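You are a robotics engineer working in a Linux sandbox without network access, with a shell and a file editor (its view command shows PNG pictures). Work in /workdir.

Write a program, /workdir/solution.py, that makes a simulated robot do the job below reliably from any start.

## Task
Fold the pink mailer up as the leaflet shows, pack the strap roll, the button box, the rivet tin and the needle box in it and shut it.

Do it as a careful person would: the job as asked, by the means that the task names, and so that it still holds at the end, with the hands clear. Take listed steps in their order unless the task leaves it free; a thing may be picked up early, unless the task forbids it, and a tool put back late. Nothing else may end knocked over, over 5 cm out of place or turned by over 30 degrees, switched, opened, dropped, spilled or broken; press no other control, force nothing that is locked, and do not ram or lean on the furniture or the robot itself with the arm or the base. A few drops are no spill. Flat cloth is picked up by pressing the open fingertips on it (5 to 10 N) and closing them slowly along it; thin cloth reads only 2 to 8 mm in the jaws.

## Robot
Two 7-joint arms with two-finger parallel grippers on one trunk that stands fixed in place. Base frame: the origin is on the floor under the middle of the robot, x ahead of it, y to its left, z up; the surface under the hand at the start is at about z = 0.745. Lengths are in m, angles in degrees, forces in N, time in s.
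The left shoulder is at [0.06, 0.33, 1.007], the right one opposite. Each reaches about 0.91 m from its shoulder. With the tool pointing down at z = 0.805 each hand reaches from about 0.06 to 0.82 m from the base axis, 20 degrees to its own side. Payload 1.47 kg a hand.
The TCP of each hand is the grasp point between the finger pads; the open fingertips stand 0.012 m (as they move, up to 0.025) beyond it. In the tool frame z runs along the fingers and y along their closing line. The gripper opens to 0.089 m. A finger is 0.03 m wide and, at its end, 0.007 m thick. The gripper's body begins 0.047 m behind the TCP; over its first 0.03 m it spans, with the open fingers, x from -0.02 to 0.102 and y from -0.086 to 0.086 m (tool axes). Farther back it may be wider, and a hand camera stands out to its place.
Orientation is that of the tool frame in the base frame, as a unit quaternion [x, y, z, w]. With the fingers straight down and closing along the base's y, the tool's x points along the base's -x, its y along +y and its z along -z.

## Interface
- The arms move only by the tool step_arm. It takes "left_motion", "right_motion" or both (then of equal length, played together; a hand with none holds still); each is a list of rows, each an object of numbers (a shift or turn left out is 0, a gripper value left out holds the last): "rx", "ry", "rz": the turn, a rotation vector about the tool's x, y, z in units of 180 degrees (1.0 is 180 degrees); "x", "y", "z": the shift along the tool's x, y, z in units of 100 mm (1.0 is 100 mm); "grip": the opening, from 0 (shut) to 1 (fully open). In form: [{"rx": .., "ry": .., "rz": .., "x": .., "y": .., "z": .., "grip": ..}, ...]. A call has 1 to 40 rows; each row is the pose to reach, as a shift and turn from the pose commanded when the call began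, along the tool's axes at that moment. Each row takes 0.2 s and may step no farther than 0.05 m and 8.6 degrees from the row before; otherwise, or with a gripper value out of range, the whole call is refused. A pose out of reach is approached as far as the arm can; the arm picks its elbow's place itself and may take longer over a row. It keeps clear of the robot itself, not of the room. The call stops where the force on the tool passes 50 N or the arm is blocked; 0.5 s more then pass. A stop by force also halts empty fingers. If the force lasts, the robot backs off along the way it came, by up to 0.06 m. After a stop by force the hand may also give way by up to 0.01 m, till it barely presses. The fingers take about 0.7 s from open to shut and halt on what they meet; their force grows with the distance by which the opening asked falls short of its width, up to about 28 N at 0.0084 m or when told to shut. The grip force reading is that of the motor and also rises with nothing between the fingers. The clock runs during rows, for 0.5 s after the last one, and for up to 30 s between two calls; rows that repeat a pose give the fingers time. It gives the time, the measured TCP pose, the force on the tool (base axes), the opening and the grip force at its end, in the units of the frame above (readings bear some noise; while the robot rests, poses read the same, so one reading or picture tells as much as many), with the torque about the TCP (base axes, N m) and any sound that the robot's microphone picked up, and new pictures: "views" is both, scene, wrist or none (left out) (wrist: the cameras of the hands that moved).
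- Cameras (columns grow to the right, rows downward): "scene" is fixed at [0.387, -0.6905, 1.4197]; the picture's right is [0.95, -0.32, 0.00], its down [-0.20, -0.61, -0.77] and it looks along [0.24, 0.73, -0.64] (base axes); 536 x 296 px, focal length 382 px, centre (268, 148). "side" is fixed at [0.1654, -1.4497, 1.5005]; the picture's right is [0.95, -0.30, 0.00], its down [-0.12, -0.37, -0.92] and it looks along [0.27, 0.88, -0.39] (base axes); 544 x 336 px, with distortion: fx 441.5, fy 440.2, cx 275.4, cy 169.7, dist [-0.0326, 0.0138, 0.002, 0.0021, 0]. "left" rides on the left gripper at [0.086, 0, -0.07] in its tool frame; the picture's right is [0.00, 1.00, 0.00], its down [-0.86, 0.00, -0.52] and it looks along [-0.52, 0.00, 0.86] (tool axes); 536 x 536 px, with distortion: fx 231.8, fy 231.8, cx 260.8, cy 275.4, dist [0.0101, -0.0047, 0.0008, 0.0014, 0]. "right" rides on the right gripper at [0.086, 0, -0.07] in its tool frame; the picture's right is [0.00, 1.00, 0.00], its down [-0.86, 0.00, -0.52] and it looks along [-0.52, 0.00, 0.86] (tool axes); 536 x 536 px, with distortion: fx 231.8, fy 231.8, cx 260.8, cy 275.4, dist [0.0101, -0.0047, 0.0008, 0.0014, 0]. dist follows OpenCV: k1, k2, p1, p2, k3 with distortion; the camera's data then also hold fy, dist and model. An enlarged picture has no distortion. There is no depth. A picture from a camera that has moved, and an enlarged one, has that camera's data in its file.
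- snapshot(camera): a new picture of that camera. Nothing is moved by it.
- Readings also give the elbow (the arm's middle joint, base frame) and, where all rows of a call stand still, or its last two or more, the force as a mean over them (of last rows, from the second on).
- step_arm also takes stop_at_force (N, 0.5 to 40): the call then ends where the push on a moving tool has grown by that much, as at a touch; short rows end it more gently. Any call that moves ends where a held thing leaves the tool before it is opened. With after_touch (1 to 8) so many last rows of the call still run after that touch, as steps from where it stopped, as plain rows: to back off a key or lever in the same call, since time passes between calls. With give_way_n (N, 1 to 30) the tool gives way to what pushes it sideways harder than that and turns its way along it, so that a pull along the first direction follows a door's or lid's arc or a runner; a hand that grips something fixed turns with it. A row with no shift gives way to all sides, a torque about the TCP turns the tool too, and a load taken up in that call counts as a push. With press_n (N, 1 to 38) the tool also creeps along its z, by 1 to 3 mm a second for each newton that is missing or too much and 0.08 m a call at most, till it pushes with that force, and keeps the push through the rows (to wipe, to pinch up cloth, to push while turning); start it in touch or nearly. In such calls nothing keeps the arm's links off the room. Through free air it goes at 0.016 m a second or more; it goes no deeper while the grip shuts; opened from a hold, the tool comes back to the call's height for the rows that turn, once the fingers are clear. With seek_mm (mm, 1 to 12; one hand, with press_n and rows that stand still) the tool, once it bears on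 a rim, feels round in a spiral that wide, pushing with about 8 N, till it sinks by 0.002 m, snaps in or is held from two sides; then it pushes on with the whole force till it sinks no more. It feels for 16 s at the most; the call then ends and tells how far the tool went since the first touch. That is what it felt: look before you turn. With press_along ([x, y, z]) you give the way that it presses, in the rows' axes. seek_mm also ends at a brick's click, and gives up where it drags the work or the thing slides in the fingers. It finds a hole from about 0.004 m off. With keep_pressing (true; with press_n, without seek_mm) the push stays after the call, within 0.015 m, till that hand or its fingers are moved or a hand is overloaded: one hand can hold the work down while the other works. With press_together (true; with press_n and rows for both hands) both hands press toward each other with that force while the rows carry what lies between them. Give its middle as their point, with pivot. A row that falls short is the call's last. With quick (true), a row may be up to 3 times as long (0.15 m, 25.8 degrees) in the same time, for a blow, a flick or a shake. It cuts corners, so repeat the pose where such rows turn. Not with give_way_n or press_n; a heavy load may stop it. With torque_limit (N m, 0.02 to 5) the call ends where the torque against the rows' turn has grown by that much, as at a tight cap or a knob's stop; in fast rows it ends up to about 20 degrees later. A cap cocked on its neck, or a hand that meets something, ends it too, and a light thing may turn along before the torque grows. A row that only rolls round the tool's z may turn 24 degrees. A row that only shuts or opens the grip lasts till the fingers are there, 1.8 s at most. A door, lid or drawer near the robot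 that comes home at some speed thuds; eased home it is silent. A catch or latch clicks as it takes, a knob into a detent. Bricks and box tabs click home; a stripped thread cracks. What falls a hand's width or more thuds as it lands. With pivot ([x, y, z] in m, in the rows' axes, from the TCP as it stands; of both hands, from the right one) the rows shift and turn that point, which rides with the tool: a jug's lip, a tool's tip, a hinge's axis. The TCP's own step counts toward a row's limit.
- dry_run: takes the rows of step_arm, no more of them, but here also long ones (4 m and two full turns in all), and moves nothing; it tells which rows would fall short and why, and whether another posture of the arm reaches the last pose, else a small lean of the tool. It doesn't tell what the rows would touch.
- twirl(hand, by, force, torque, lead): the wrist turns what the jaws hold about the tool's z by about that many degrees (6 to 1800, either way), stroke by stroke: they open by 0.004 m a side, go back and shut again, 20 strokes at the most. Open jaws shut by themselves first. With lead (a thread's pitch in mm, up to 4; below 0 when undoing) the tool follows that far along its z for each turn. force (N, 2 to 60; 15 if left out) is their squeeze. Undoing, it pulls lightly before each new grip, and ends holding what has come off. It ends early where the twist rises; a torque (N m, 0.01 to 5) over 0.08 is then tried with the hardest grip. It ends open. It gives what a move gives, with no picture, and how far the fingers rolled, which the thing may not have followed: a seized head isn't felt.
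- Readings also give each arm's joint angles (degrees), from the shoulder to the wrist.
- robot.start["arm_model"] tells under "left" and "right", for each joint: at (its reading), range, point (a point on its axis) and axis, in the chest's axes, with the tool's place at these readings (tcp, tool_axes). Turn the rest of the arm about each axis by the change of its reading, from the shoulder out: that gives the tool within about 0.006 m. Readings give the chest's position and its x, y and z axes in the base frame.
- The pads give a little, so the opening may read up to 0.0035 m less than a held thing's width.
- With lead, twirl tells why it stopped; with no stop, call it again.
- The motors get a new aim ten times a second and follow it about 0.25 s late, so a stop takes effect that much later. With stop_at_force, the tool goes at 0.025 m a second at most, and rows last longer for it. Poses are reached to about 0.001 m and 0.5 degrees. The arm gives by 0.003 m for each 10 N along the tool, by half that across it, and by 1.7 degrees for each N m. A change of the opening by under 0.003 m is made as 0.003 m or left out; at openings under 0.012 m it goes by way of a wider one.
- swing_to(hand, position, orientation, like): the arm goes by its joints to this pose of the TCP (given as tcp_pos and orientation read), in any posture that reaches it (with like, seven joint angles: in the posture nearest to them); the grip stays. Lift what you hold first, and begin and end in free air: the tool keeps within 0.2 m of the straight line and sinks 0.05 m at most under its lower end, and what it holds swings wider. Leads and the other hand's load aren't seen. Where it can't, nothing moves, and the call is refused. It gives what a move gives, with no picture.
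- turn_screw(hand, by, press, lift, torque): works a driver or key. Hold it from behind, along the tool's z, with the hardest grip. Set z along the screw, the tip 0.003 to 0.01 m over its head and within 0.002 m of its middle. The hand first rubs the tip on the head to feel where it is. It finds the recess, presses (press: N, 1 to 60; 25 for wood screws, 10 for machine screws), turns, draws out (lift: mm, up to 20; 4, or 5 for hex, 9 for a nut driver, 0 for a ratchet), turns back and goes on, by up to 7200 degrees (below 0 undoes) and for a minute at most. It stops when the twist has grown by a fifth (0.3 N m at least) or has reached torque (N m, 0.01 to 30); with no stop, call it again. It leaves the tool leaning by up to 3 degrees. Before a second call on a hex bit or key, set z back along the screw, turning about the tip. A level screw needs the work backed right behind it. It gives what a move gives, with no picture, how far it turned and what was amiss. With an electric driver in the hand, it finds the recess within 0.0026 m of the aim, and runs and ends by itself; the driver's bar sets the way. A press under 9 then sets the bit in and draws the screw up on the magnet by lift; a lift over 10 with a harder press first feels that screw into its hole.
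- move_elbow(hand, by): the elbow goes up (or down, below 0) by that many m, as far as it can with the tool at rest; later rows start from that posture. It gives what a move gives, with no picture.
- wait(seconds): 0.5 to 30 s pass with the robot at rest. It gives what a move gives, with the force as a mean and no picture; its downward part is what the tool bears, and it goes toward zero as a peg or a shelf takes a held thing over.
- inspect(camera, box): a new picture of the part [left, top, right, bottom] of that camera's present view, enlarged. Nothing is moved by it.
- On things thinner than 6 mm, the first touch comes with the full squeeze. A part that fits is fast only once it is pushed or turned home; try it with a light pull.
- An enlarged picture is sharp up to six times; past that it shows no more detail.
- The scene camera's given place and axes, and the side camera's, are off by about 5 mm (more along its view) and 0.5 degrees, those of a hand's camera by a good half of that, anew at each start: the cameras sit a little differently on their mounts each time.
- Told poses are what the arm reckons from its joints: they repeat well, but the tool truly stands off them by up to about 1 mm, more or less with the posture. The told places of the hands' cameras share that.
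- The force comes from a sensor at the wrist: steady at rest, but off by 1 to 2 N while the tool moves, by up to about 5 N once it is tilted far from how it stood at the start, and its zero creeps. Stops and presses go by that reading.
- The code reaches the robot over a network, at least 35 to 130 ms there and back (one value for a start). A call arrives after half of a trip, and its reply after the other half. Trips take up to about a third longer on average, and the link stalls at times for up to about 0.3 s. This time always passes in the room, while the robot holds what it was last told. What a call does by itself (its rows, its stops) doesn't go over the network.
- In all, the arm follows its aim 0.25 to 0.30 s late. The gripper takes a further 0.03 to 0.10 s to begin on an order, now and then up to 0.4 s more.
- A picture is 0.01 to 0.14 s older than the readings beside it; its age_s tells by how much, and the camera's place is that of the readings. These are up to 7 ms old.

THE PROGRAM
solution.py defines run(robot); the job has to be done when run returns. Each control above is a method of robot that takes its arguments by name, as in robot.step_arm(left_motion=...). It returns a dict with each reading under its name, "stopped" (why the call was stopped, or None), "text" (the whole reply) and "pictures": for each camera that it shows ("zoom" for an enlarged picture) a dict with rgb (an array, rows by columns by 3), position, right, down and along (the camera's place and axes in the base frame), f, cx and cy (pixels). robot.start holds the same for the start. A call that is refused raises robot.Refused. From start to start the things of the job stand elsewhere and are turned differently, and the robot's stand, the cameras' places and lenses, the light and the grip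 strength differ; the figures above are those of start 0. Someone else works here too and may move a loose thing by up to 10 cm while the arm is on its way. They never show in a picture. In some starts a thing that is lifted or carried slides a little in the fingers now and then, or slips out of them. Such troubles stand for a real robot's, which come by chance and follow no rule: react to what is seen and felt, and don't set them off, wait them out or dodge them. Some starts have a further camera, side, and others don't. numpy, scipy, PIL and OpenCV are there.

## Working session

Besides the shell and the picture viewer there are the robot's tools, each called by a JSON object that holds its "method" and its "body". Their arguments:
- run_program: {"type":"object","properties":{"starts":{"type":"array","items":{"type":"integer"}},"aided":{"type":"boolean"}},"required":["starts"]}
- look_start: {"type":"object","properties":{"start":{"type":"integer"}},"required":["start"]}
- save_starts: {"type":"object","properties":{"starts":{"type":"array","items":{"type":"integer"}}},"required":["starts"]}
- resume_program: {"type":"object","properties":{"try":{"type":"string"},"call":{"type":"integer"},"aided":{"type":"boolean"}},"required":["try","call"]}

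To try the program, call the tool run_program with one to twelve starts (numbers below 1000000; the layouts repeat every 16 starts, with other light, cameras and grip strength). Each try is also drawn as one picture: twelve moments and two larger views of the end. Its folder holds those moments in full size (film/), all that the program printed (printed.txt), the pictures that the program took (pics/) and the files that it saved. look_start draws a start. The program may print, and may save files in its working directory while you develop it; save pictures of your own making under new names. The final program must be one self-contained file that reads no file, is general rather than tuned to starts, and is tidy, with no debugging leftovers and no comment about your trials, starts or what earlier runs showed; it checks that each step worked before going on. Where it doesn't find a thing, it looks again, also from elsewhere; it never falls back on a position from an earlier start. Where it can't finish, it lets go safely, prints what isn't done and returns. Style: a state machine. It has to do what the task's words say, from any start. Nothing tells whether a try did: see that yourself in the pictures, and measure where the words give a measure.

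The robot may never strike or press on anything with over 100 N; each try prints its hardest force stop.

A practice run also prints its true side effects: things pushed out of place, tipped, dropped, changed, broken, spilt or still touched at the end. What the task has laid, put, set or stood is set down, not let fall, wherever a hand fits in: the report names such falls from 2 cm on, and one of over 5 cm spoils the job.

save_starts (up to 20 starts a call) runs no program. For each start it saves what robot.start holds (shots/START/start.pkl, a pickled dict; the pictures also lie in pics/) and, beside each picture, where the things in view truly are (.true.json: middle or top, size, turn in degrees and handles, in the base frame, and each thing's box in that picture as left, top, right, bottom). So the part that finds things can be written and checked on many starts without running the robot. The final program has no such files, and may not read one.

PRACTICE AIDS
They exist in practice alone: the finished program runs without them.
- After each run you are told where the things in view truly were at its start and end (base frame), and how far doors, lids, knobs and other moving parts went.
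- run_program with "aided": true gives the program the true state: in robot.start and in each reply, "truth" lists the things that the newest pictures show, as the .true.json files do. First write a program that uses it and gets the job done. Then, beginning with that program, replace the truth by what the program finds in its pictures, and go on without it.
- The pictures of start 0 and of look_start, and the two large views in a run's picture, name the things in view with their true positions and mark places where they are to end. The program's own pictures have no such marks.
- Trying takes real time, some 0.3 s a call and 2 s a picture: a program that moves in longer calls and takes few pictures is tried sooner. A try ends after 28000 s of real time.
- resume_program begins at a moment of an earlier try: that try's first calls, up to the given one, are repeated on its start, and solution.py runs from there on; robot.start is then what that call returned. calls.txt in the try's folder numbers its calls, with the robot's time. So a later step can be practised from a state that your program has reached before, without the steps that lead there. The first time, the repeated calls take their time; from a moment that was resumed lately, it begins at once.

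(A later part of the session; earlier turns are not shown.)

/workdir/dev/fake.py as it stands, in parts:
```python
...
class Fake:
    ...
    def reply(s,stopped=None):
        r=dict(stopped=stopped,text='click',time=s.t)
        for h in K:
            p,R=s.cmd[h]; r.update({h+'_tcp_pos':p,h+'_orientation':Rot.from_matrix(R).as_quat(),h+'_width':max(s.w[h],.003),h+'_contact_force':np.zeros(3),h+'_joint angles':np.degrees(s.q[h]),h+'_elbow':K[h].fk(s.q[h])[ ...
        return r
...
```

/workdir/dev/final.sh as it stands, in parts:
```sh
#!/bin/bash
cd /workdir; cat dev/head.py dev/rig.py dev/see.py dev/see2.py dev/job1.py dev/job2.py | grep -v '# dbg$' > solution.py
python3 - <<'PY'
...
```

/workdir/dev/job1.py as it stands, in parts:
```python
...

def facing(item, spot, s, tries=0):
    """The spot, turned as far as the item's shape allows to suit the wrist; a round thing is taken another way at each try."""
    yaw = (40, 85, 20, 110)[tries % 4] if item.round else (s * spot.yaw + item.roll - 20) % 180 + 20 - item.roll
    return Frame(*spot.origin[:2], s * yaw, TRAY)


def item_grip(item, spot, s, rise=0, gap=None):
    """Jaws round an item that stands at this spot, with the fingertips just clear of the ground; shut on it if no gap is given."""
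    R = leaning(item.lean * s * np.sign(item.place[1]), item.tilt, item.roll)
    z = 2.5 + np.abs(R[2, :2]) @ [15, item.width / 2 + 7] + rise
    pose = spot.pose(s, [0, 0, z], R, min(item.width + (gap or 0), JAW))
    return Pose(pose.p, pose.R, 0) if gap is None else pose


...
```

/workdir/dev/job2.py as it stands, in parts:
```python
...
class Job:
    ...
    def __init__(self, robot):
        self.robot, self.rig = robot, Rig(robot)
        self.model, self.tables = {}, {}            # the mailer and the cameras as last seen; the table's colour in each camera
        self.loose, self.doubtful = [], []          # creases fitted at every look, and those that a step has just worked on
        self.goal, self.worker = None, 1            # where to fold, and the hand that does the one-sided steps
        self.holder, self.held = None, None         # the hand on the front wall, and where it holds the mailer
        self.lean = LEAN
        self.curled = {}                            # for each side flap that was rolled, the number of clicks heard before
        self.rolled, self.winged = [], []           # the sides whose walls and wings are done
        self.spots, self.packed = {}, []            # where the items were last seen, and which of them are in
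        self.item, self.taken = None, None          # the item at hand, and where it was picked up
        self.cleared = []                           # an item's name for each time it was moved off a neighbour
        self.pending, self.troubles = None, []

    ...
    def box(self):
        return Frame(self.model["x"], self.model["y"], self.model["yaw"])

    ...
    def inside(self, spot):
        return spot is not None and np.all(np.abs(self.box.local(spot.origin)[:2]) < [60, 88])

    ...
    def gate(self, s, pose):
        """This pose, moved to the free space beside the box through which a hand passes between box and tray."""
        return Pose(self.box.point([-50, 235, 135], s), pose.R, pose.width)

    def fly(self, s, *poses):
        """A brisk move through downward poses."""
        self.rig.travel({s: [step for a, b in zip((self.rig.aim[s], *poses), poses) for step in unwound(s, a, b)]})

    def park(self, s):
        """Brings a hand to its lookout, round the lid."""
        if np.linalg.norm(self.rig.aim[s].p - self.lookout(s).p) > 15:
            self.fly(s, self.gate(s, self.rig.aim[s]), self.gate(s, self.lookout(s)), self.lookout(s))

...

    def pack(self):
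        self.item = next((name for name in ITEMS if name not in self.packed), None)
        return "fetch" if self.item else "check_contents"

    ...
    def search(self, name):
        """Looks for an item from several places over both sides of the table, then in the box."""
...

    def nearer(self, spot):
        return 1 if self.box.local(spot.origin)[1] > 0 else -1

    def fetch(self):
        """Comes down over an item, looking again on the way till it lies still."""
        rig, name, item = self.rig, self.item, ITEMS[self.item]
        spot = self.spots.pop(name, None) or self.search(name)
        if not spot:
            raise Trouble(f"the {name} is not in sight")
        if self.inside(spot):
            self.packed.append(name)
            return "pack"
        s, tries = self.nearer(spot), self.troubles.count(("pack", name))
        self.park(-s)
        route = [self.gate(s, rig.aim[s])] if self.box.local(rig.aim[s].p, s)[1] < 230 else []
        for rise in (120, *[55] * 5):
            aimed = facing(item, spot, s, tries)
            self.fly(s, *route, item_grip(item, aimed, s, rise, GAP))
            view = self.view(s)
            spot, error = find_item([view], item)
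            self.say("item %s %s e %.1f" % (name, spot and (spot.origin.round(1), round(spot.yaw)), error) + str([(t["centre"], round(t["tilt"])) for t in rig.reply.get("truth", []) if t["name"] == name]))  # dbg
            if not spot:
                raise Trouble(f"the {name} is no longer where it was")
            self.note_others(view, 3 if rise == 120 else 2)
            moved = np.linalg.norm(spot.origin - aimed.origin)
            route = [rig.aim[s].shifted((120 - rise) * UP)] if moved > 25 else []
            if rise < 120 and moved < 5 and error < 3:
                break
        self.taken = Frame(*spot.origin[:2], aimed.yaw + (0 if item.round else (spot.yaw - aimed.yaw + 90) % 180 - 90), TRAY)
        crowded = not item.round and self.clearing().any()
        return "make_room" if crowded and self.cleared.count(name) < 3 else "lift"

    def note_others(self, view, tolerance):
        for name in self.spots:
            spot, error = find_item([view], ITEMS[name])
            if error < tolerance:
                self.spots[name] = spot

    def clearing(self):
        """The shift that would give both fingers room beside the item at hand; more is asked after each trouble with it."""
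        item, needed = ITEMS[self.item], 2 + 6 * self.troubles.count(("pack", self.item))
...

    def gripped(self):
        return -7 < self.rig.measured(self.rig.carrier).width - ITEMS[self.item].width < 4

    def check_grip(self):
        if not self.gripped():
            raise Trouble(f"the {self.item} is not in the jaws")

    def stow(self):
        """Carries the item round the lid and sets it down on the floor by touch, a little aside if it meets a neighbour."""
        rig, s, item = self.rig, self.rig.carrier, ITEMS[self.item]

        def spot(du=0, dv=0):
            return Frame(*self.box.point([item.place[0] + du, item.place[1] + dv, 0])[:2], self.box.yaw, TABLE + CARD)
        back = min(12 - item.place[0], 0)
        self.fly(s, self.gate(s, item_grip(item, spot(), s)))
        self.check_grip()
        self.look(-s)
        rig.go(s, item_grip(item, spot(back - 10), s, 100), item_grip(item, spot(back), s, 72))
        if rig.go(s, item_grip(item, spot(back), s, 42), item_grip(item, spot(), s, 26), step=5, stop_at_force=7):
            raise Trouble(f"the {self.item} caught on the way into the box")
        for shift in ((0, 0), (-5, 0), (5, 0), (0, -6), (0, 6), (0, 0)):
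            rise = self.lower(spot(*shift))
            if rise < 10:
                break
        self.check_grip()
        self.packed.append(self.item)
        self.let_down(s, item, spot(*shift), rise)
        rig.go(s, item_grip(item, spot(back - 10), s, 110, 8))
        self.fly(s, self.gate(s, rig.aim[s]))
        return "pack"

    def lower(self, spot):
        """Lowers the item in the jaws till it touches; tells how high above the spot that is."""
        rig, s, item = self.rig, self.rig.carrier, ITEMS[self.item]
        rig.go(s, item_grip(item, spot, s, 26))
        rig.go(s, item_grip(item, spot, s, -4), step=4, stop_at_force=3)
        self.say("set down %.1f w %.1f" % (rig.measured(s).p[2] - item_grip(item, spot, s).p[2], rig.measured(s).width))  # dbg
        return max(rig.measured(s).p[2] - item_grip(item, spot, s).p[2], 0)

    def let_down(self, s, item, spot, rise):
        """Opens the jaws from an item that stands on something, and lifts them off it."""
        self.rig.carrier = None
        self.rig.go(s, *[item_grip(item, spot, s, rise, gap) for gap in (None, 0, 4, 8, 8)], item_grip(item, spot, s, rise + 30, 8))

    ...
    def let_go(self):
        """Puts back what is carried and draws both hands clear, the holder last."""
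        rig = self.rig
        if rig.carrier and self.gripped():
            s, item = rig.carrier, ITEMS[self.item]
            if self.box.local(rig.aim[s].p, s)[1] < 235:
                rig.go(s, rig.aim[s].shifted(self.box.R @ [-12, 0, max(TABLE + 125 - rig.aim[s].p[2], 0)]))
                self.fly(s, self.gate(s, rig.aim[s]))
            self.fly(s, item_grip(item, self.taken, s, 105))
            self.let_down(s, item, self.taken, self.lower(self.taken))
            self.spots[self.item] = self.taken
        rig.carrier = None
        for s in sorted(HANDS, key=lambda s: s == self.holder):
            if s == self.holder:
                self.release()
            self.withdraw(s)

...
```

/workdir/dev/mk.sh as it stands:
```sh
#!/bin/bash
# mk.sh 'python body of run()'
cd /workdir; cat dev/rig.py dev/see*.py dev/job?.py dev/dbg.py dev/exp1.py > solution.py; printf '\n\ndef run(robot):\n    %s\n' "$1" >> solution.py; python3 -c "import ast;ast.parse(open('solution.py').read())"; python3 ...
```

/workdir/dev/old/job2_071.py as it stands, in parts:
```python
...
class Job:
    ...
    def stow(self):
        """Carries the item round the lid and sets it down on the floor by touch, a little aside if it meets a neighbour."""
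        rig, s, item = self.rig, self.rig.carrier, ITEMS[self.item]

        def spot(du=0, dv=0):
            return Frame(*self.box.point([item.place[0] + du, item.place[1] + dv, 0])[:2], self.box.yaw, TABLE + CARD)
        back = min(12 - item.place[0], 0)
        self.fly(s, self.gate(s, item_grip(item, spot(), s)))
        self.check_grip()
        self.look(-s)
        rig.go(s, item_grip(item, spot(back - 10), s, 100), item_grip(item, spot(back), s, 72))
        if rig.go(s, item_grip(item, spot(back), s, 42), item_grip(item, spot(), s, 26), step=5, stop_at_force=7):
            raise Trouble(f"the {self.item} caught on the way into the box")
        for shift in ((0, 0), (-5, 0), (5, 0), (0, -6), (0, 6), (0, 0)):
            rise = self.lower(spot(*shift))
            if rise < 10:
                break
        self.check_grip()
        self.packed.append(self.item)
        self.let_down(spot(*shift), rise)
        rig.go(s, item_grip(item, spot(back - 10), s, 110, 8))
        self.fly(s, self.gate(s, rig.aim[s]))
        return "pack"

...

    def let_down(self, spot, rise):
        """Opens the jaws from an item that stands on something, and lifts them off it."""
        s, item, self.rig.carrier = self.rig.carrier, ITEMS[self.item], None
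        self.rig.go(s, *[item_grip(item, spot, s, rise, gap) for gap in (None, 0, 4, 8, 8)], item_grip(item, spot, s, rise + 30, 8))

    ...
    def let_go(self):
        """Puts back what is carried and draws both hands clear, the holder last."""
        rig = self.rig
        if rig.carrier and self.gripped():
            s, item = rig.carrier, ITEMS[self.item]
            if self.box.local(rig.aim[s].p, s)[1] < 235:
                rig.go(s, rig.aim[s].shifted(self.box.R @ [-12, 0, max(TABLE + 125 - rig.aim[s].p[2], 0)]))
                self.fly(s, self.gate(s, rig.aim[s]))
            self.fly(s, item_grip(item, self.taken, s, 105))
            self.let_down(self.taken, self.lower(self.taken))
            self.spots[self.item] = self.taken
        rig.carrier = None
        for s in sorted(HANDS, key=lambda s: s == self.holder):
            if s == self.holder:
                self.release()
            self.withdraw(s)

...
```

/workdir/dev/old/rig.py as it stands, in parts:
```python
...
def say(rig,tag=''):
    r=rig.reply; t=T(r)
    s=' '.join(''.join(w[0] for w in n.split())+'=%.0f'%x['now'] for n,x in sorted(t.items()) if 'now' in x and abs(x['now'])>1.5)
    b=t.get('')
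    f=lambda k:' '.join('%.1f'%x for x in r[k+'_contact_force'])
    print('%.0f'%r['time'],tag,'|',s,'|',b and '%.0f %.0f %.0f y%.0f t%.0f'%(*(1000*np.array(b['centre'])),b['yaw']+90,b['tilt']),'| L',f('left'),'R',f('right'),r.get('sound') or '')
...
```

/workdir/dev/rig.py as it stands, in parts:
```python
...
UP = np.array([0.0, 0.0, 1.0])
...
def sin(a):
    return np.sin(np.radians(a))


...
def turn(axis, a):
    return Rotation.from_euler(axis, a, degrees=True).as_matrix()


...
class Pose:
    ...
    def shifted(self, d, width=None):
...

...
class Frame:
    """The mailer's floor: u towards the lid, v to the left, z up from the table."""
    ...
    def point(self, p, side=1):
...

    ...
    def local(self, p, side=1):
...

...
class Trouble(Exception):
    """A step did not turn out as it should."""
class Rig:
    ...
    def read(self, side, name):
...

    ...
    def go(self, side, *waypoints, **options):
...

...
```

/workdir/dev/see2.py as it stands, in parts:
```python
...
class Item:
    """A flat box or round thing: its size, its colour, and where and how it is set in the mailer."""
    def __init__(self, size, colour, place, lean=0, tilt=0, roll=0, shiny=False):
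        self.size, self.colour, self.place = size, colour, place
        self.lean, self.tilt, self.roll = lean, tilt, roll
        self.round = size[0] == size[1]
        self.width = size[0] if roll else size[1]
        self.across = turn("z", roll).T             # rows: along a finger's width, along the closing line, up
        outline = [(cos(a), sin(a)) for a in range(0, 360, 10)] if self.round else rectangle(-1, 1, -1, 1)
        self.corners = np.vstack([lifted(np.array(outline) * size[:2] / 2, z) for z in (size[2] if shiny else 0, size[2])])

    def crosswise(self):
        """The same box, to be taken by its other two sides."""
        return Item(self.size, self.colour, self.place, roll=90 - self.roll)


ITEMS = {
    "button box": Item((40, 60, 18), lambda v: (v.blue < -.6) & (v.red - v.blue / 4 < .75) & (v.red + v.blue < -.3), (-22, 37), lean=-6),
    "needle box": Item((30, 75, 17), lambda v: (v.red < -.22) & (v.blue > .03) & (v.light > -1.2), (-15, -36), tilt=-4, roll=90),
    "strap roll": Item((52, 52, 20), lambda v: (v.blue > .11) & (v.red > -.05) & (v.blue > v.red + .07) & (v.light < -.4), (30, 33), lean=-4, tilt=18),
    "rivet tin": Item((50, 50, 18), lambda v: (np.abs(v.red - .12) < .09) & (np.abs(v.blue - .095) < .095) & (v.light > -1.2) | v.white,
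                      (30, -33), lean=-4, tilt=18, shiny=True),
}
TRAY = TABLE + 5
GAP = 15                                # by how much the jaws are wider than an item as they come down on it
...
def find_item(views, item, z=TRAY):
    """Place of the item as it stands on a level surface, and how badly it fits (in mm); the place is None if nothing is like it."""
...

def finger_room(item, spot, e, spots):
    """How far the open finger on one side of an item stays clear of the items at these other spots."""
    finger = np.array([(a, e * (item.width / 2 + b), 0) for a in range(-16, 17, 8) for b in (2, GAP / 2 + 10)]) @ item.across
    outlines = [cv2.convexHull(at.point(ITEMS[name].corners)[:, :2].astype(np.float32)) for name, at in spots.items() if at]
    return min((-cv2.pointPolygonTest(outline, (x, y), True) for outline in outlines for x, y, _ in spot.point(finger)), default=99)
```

```bash
cd /workdir; for f in job1 job2 see2; do cp dev/$f.py dev/old/${f}_075.py; done; python3 - <<'EOF'
p='dev/job2.py'; s=open(p).read()
a=s.index('    def nearer(self, spot):'); b=s.index('    def gripped(self):')
s=s[:a]+'''    def nearer(self, spot):
        return 1 if self.box.local(spot.origin)[1] > 0 else -1

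    def fetch(self):
        """Comes down over an item, looking again on the way till it lies still."""
        rig, name, item = self.rig, self.item, ITEMS[self.item]
        spot = self.spots.pop(name, None) or self.search(name)
        if not spot:
            raise Trouble(f"the {name} is not in sight")
        if self.inside(spot):
            self.packed.append(name)
            return "pack"
        s = self.nearer(spot)
        self.park(-s)
        route = [self.gate(s, rig.aim[s])] if self.box.local(rig.aim[s].p, s)[1] < 230 else []
        for rise in (120, *[55] * 5):
            aimed = facing(item, spot, s, self.spots, self.tries(name))
            self.fly(s, *route, item_grip(item, aimed, s, rise, GAP))
            view = self.view(s)
            spot, error = find_item([view], item)
            self.say("item %s %s e %.1f" % (name, spot and (spot.origin.round(1), round(aimed.yaw)), error) + str([(t["centre"], round(t["tilt"])) for t in rig.reply.get("truth", []) if t["name"] == name]))  # dbg
            if not spot:
                raise Trouble(f"the {name} is no longer where it was")
            self.note_others(view)
            moved = np.linalg.norm(spot.origin - aimed.origin)
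            route = [rig.aim[s].shifted((120 - rise) * UP)] if moved > 25 else []
            self.taken = Frame(*spot.origin[:2], aimed.yaw + (0 if item.round else (spot.yaw - aimed.yaw + 90) % 180 - 90), TRAY)
            self.say("room %.1f" % finger_room(item, self.taken, self.spots))  # dbg
            if rise < 120 and moved < 5 and error < 3 and finger_room(item, self.taken, self.spots) > 0:
                break
        return "lift"

    def note_others(self, view):
        for name in self.spots:
            spot, error = find_item([view], ITEMS[name])
            if error < 2.5:
                self.spots[name] = spot

    def lift(self):
        """Lowers the jaws round the item, not quite so far if a finger meets the tray's rim, and takes it up."""
        rig, item, spot = self.rig, ITEMS[self.item], self.taken
        s, rise = self.nearer(spot), 0
        rig.go(s, item_grip(item, spot, s, 24, GAP))
        if rig.go(s, item_grip(item, spot, s, 0, GAP), step=5, stop_at_force=4):
            rise = max(rig.aim[s].p[2] - item_grip(item, spot, s, 0, GAP).p[2], 0) + 1.5
        self.say("close at %.1f" % rise)  # dbg
        if rise > 8:
            raise Trouble(f"a finger came down on something instead of beside the {self.item}")
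        rig.go(s, *[item_grip(item, spot, s, rise, gap) for gap in (GAP, 7, 2, None, None)])
        rig.carrier = s
        self.check_grip()
        rig.go(s, item_grip(item, spot, s, 105))
        self.check_grip()
        return "stow"

'''+s[b:]
s=s.replace("self.let_down(s, item, spot(*shift), rise)","self.let_down(spot(*shift), rise)")
s=s.replace('''    def let_down(self, s, item, spot, rise):
        """Opens the jaws from an item that stands on something, and lifts them off it."""
        self.rig.carrier = None
''','''    def let_down(self, spot, rise):
        """Opens the jaws from an item that stands on something, and lifts them off it."""
        s, item, self.rig.carrier = self.rig.carrier, ITEMS[self.item], None
''')
s=s.replace("self.let_down(s, item, self.taken, self.lower(self.taken))","self.let_down(self.taken, self.lower(self.taken))")
s=s.replace('''        self.cleared = []                           # an item's name for each time it was moved off a neighbour
''','')
s=s.replace('''        rig.go(s, item_grip(item, spot(back - 10), s, 110, 8))
''','''        rig.go(s, item_grip(item, spot(back), s, 72, 8), item_grip(item, spot(back - 10), s, 110, 8))
''')
s=s.replace('''    def pack(self):
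        self.item = next((name for name in ITEMS if name not in self.packed), None)
''','''    def tries(self, name):
        return self.troubles.count(("pack", name))

    def pack(self):
        """The items go in as listed; one that keeps giving trouble waits till its neighbour is out of the way."""
        self.item = min((name for name in ITEMS if name not in self.packed), key=lambda name: self.tries(name) // 3, default=None)
''')
open(p,'w').write(s)

p='dev/see2.py'; s=open(p).read()
s=s.replace('''        self.across = turn("z", roll).T             # rows: along a finger's width, along the closing line, up
''','')
a=s.index('\n    def crosswise'); b=s.index('\n\nITEMS =')
s=s[:a]+s[b:]
a=s.index('ITEMS = {'); b=s.index('TRAY = ')
s=s[:a]+'''ITEMS = {
    "strap roll": Item((52, 52, 20), lambda v: (v.blue > .11) & (v.red > -.05) & (v.blue > v.red + .07) & (v.light < -.4), (30, 33), lean=-4, tilt=18),
    "button box": Item((40, 60, 18), lambda v: (v.blue < -.6) & (v.red - v.blue / 4 < .75) & (v.red + v.blue < -.3), (-27, 37), lean=-6),
    "rivet tin": Item((50, 50, 18), lambda v: (np.abs(v.red - .12) < .09) & (np.abs(v.blue - .095) < .095) & (v.light > -1.2) | v.white,
                      (31, -33), lean=-4, tilt=18, shiny=True),
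    "needle box": Item((30, 75, 17), lambda v: (v.red < -.22) & (v.blue > .03) & (v.light > -1.2), (-25, -37), tilt=-8, roll=90),
}
'''+s[b:]
a=s.index('def finger_room')
s=s[:a]+'''def finger_room(item, spot, others):
    """How far the open fingers round an item stay clear of the other items, given as name: spot."""
    pads = [(a, e * (item.width / 2 + b), 0) for a in np.linspace(-15 - item.size[2] * sin(item.tilt), 15, 5) for b in (2, GAP / 2 + 10) for e in (1, -1)]
    pads = spot.point(np.array(pads) @ turn("z", item.roll).T)
    outlines = [cv2.convexHull(at.point(ITEMS[name].corners)[:, :2].astype(np.float32)) for name, at in others.items() if at]
    return min((-cv2.pointPolygonTest(outline, (x, y), True) for outline in outlines for x, y, _ in pads), default=np.inf)
'''
open(p,'w').write(s)

p='dev/job1.py'; s=open(p).read()
a=s.index('def facing'); b=s.index('def item_grip')
s=s[:a]+'''def facing(item, spot, s, others, tries):
    """The spot, turned to suit the wrist; a round thing is taken where the fingers have room, another way at each try."""
    if not item.round:
        return Frame(*spot.origin[:2], s * ((s * spot.yaw + item.roll - 20) % 180 + 20 - item.roll), TRAY)
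    ways = [Frame(*spot.origin[:2], s * yaw, TRAY) for yaw in (40, 60, 28, 85, 110, 135, 155, 170, 185, 200)]
    ways = [way for way in ways if finger_room(item, way, others) > 4] or [max(ways, key=lambda way: finger_room(item, way, others))]
    return ways[tries % len(ways)]


'''+s[b:]
open(p,'w').write(s)
EOF
sed -n 1,30p dev/see2.py; sed -n 70,100p dev/fake.py; cat dev/fall.sh
```

```text
# ---------------------------------------------------------------- the things to pack

class Item:
    """A flat box or round thing: its size, its colour, and where and how it is set in the mailer."""

    def __init__(self, size, colour, place, lean=0, tilt=0, roll=0, shiny=False):
        self.size, self.colour, self.place = size, colour, place
        self.lean, self.tilt, self.roll = lean, tilt, roll
        self.round = size[0] == size[1]
        self.width = size[0] if roll else size[1]
        outline = [(cos(a), sin(a)) for a in range(0, 360, 10)] if self.round else rectangle(-1, 1, -1, 1)
        self.corners = np.vstack([lifted(np.array(outline) * size[:2] / 2, z) for z in (size[2] if shiny else 0, size[2])])


ITEMS = {
    "strap roll": Item((52, 52, 20), lambda v: (v.blue > .11) & (v.red > -.05) & (v.blue > v.red + .07) & (v.light < -.4), (30, 33), lean=-4, tilt=18),
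    "button box": Item((40, 60, 18), lambda v: (v.blue < -.6) & (v.red - v.blue / 4 < .75) & (v.red + v.blue < -.3), (-27, 37), lean=-6),
    "rivet tin": Item((50, 50, 18), lambda v: (np.abs(v.red - .12) < .09) & (np.abs(v.blue - .095) < .095) & (v.light > -1.2) | v.white,
                      (31, -33), lean=-4, tilt=18, shiny=True),
    "needle box": Item((30, 75, 17), lambda v: (v.red < -.22) & (v.blue > .03) & (v.light > -1.2), (-25, -37), tilt=-8, roll=90),
}
TRAY = TABLE + 5
GAP = 15                                # by how much the jaws are wider than an item as they come down on it
ROSE = np.array([(cos(a), sin(a)) for a in range(0, 360, 10)]).T


def match_item(view, item, outline, z):
    """The place at which the item's silhouette best fits an outline in the picture, and by how many mm the two differ."""
def run(i,until='done'):
    rob=Fake(i); job=G['Job'](rob); Frame=G['Frame']
    T=json.load(open(f'/workdir/shots/{i}/pics/000_scene.true.json')); T={t['name']:t for t in (T if isinstance(T,list) else T['things'])}; job.T=T
    yaw=(T['pink mailer']['yaw']+90+90)%180-90; job.model=dict(x=BLANK[i][0],y=BLANK[i][1],yaw=yaw)
    def look(*a):
        if job.model.get('front')==15: job.model['front']=23
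        job.doubtful=[]
        if job.model.get('back')==83: pass
        return []
    job.look=look; job.rig.force=lambda s: job.box.R@([5.5,0,27] if s==job.worker else [-11,0,0])
    job.view=lambda *a,**k:None; job.check_grip=lambda:None; job.pinched=lambda s:True; job.gripped=lambda:True; job.model['front']=0; job.inside=lambda sp:job.item is None
    IT=ITEMPOS[i]; job.spots={n:Frame(*IT[n],750) for n in IT}; G['find_item']=lambda v,item,z=0:([Frame(*IT[n],750) for n in IT if G['ITEMS'][n] is item][0],1)
    exec(open('/workdir/dev/fakehooks.py').read(),dict(G,job=job,rob=rob,T=T))
    job.spread(BLANK[i][0]+25,BLANK[i][1],200)
    for roll in(90,165): job.rig.travel({s:[job.hover(s,-55,175,135,40,roll)]*2 for s in(1,-1)})
    job.goal=Frame(float(os.environ.get('X',465 if BLANK[i][0]<440 else 495)),BLANK[i][1]*.88,0); job.worker=1 if BLANK[i][1]*.88>45 else -1
    if 'W' in os.environ: job.worker=int(os.environ['W'])
    state='front_wall'
    while state not in(until,'done') and hasattr(job,state): state=getattr(job,state)()
    return rob
if __name__=='__main__':
    for i in map(int,sys.argv[1:]):
        rob=run(i,os.environ.get('U','done')); L=rob.log; bad={}
        for e in L:
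            for name,flag,val in(('wall',e['h']=='left' and e['ey']>WALL[i]-.09,1000*(e['ey']+.06-WALL[i])),('err',e['err']>2,e['err']),('lim',e['lim']<3,-e['lim']),('gap',e['gap']<.005,-1000*e['gap']),('jump',e['jump']>32,e['jump']),('low',e['ez']<.85,850-1000*e['ez'])):
                key=(e['where'],e['h'][0],name)
                if flag and (key not in bad or val>bad[key][0]): bad[key]=(val,e['q'].round().astype(int).tolist())
        print(i,'t=%.0f'%rob.t,'el',getattr(rob,'elbows',0),getattr(rob,'swings',''),*['%s J3 %d..%d sw %d..%d'%(h[0],*[f(e[k] if k=='sw' else e['q'][2] for e in L if e['h']==h) for k in('q','sw') for f in(min,max)]) for h in K],'maxy %.3f'%max(e['ey'] for e in L if e['h']=='left'),{n:c for n in('wall','err','lim','gap','jump','low') if (c:=sum(k[2]==n for k in bad))})
        if os.environ.get('V'):
            for k,v in bad.items():
                if k[2] in os.environ['V'] or os.environ['V']=='1': print('    ',*k,'%.0f'%v[0],v[1])
#!/bin/bash
export OMP_NUM_THREADS=1 OPENBLAS_NUM_THREADS=1; cd /workdir
python3 dev/fake.py 0 1 2 3 4 5 6 7 > /tmp/fa.txt 2>&1 & python3 dev/fake.py 8 9 10 11 12 13 14 15 > /tmp/fb.txt 2>&1; wait; cat /tmp/fa.txt /tmp/fb.txt | sed "s/'//g"
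```

```bash
cd /workdir; sed -i 's/job.view=lambda \*a,\*\*k:None;/job.view=lambda *a,**k:None; job.note_others=lambda v:None;/' dev/fake.py; bash dev/fall.sh | cut -c1-170; dev/mk.sh 'drive(robot)'
```

```text
0 t=451 el 2 [34, 37] l J3 -27..69 sw -11..57 r J3 -19..45 sw -8..16 maxy 0.577 {lim: 1, jump: 1}
1 t=458 el 5 [3, 40] l J3 -30..24 sw -13..12 r J3 -52..72 sw -15..62 maxy 0.413 {lim: 1}
2 t=458 el 8 [41, 26] l J3 -45..71 sw -12..58 r J3 -45..51 sw -14..15 maxy 0.581 {lim: 1}
3 t=463 el 5 [40, 2, 74] l J3 -43..162 sw -31..42 r J3 -27..69 sw -7..57 maxy 0.406 {lim: 1, jump: 2}
4 t=456 el 3 [53, 79] l J3 -33..45 sw -13..16 r J3 -28..69 sw -6..58 maxy 0.378 {lim: 1, jump: 1}
5 t=456 el 4 [70, 46] l J3 -39..45 sw -11..17 r J3 -29..70 sw -6..60 maxy 0.411 {lim: 1, jump: 1}
6 t=455 el 2 [99, 12] l J3 -40..20 sw -16..13 r J3 -23..68 sw -6..55 maxy 0.343 {lim: 3}
7 t=455 el 3 [43, 7] l J3 -32..65 sw -15..20 r J3 -28..69 sw -6..58 maxy 0.380 {lim: 1, jump: 1}
8 t=457 el 4 [62, 12] l J3 -43..40 sw -12..18 r J3 -27..69 sw -13..58 maxy 0.394 {lim: 1}
9 t=454 el 1 [24, 47] l J3 -13..35 sw -7..12 r J3 -30..70 sw -4..60 maxy 0.399 {lim: 1}
10 t=459 el 6 [7, 23] l J3 -35..23 sw -10..13 r J3 -51..72 sw -14..61 maxy 0.418 {lim: 1}
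11 t=456 el 3 [40, 6] l J3 -37..26 sw -15..15 r J3 -23..68 sw -11..56 maxy 0.364 {lim: 2}
12 t=455 el 3 [29, 3] l J3 -27..38 sw -9..14 r J3 -30..70 sw -4..61 maxy 0.383 {lim: 1}
13 t=457 el 4 [75, 3] l J3 -43..84 sw -12..36 r J3 -26..69 sw -7..57 maxy 0.379 {lim: 1}
14 t=453 el 3 [14, 41] l J3 -26..68 sw -12..57 r J3 -35..28 sw -13..10 maxy 0.581 {lim: 1}
15 t=454 el 2 [16, 20] l J3 -25..54 sw -11..13 r J3 -29..70 sw -6..60 maxy 0.370 {lim: 1, jump: 1}
```

```bash
cd /workdir; ls; ls dev dev/old; wc -l solution.py; cat dev/mk.sh; cat dev/final.sh
```

```text
dev
pics
runs
shots
solution.py
start0
dev:
base.py
cam.py
clear.py
dbg.py
ends.py
errs.py
exp1.py
fake.py
fakehooks.py
fall.sh
final.sh
ftrace.py
head.py
ikwall.py
ikwall2.py
j6.py
job1.py
job2.py
kin.py
lg.sh
mk.sh
mont.py
off.py
old
res.py
rig.py
seat.py
see.py
see2.py
sk1.py
sk2.py
sk3.py
spy.py
spy2.py
t1.py
t10.py
t11.py
t12.py
t2.py
t3.py
t4.py
t5.py
t6.py
t7.py
t8.py
t9.py
vw.py

dev/old:
final_a.py
job1_056.py
job1_057.py
job1_058.py
job1_060.py
job1_061.py
job1_071.py
job1_075.py
job1_a.py
job2_058.py
job2_060.py
job2_061.py
job2_071.py
job2_075.py
rig.py
rig_057.py
rig_061.py
see2_071.py
see2_075.py
see_061.py
sk1.py
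sk2.py
sk3.py
t1.py
t2.py
t3.py
t4.py
t5.py
t6.py
1584 solution.py
#!/bin/bash
# mk.sh 'python body of run()'
cd /workdir; cat dev/rig.py dev/see*.py dev/job?.py dev/dbg.py dev/exp1.py > solution.py; printf '\n\ndef run(robot):\n    %s\n' "$1" >> solution.py; python3 -c "import ast;ast.parse(open('solution.py').read())"; python3 -m pyflakes solution.py 2>/dev/null | head
#!/bin/bash
cd /workdir; cat dev/head.py dev/rig.py dev/see.py dev/see2.py dev/job1.py dev/job2.py | grep -v '# dbg$' > solution.py
python3 - <<'PY'
import ast,re,collections
src=open('/workdir/solution.py').read(); t=ast.parse(src)
defs=[n.name for n in ast.walk(t) if isinstance(n,(ast.FunctionDef,ast.ClassDef))]+[x.id for n in t.body if isinstance(n,ast.Assign) for g in n.targets for x in ast.walk(g) if isinstance(x,ast.Name)]+[a.asname or a.name for n in t.body if isinstance(n,(ast.Import,ast.ImportFrom)) for a in n.names]
print('lines',src.count('\n'),'longest',max(map(len,src.split('\n'))),'unused',[d for d in defs if len(re.findall(r'\b'+d+r'\b',src))<2 and d!='run'])
for f in ast.walk(t):
    if isinstance(f,ast.FunctionDef):
        st={x.id for x in ast.walk(f) if isinstance(x,ast.Name) and isinstance(x.ctx,ast.Store)}|{a.arg for a in f.args.args}; ld={x.id for x in ast.walk(f) if isinstance(x,ast.Name) and isinstance(x.ctx,ast.Load)}
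        if st-ld-{'_','self'}: print(f.name,st-ld)
print([l for l in src.split('\n') if re.search(r'say\(|seen\(|truth|dbg|open\(',l)])
exec(src,{})
PY
```

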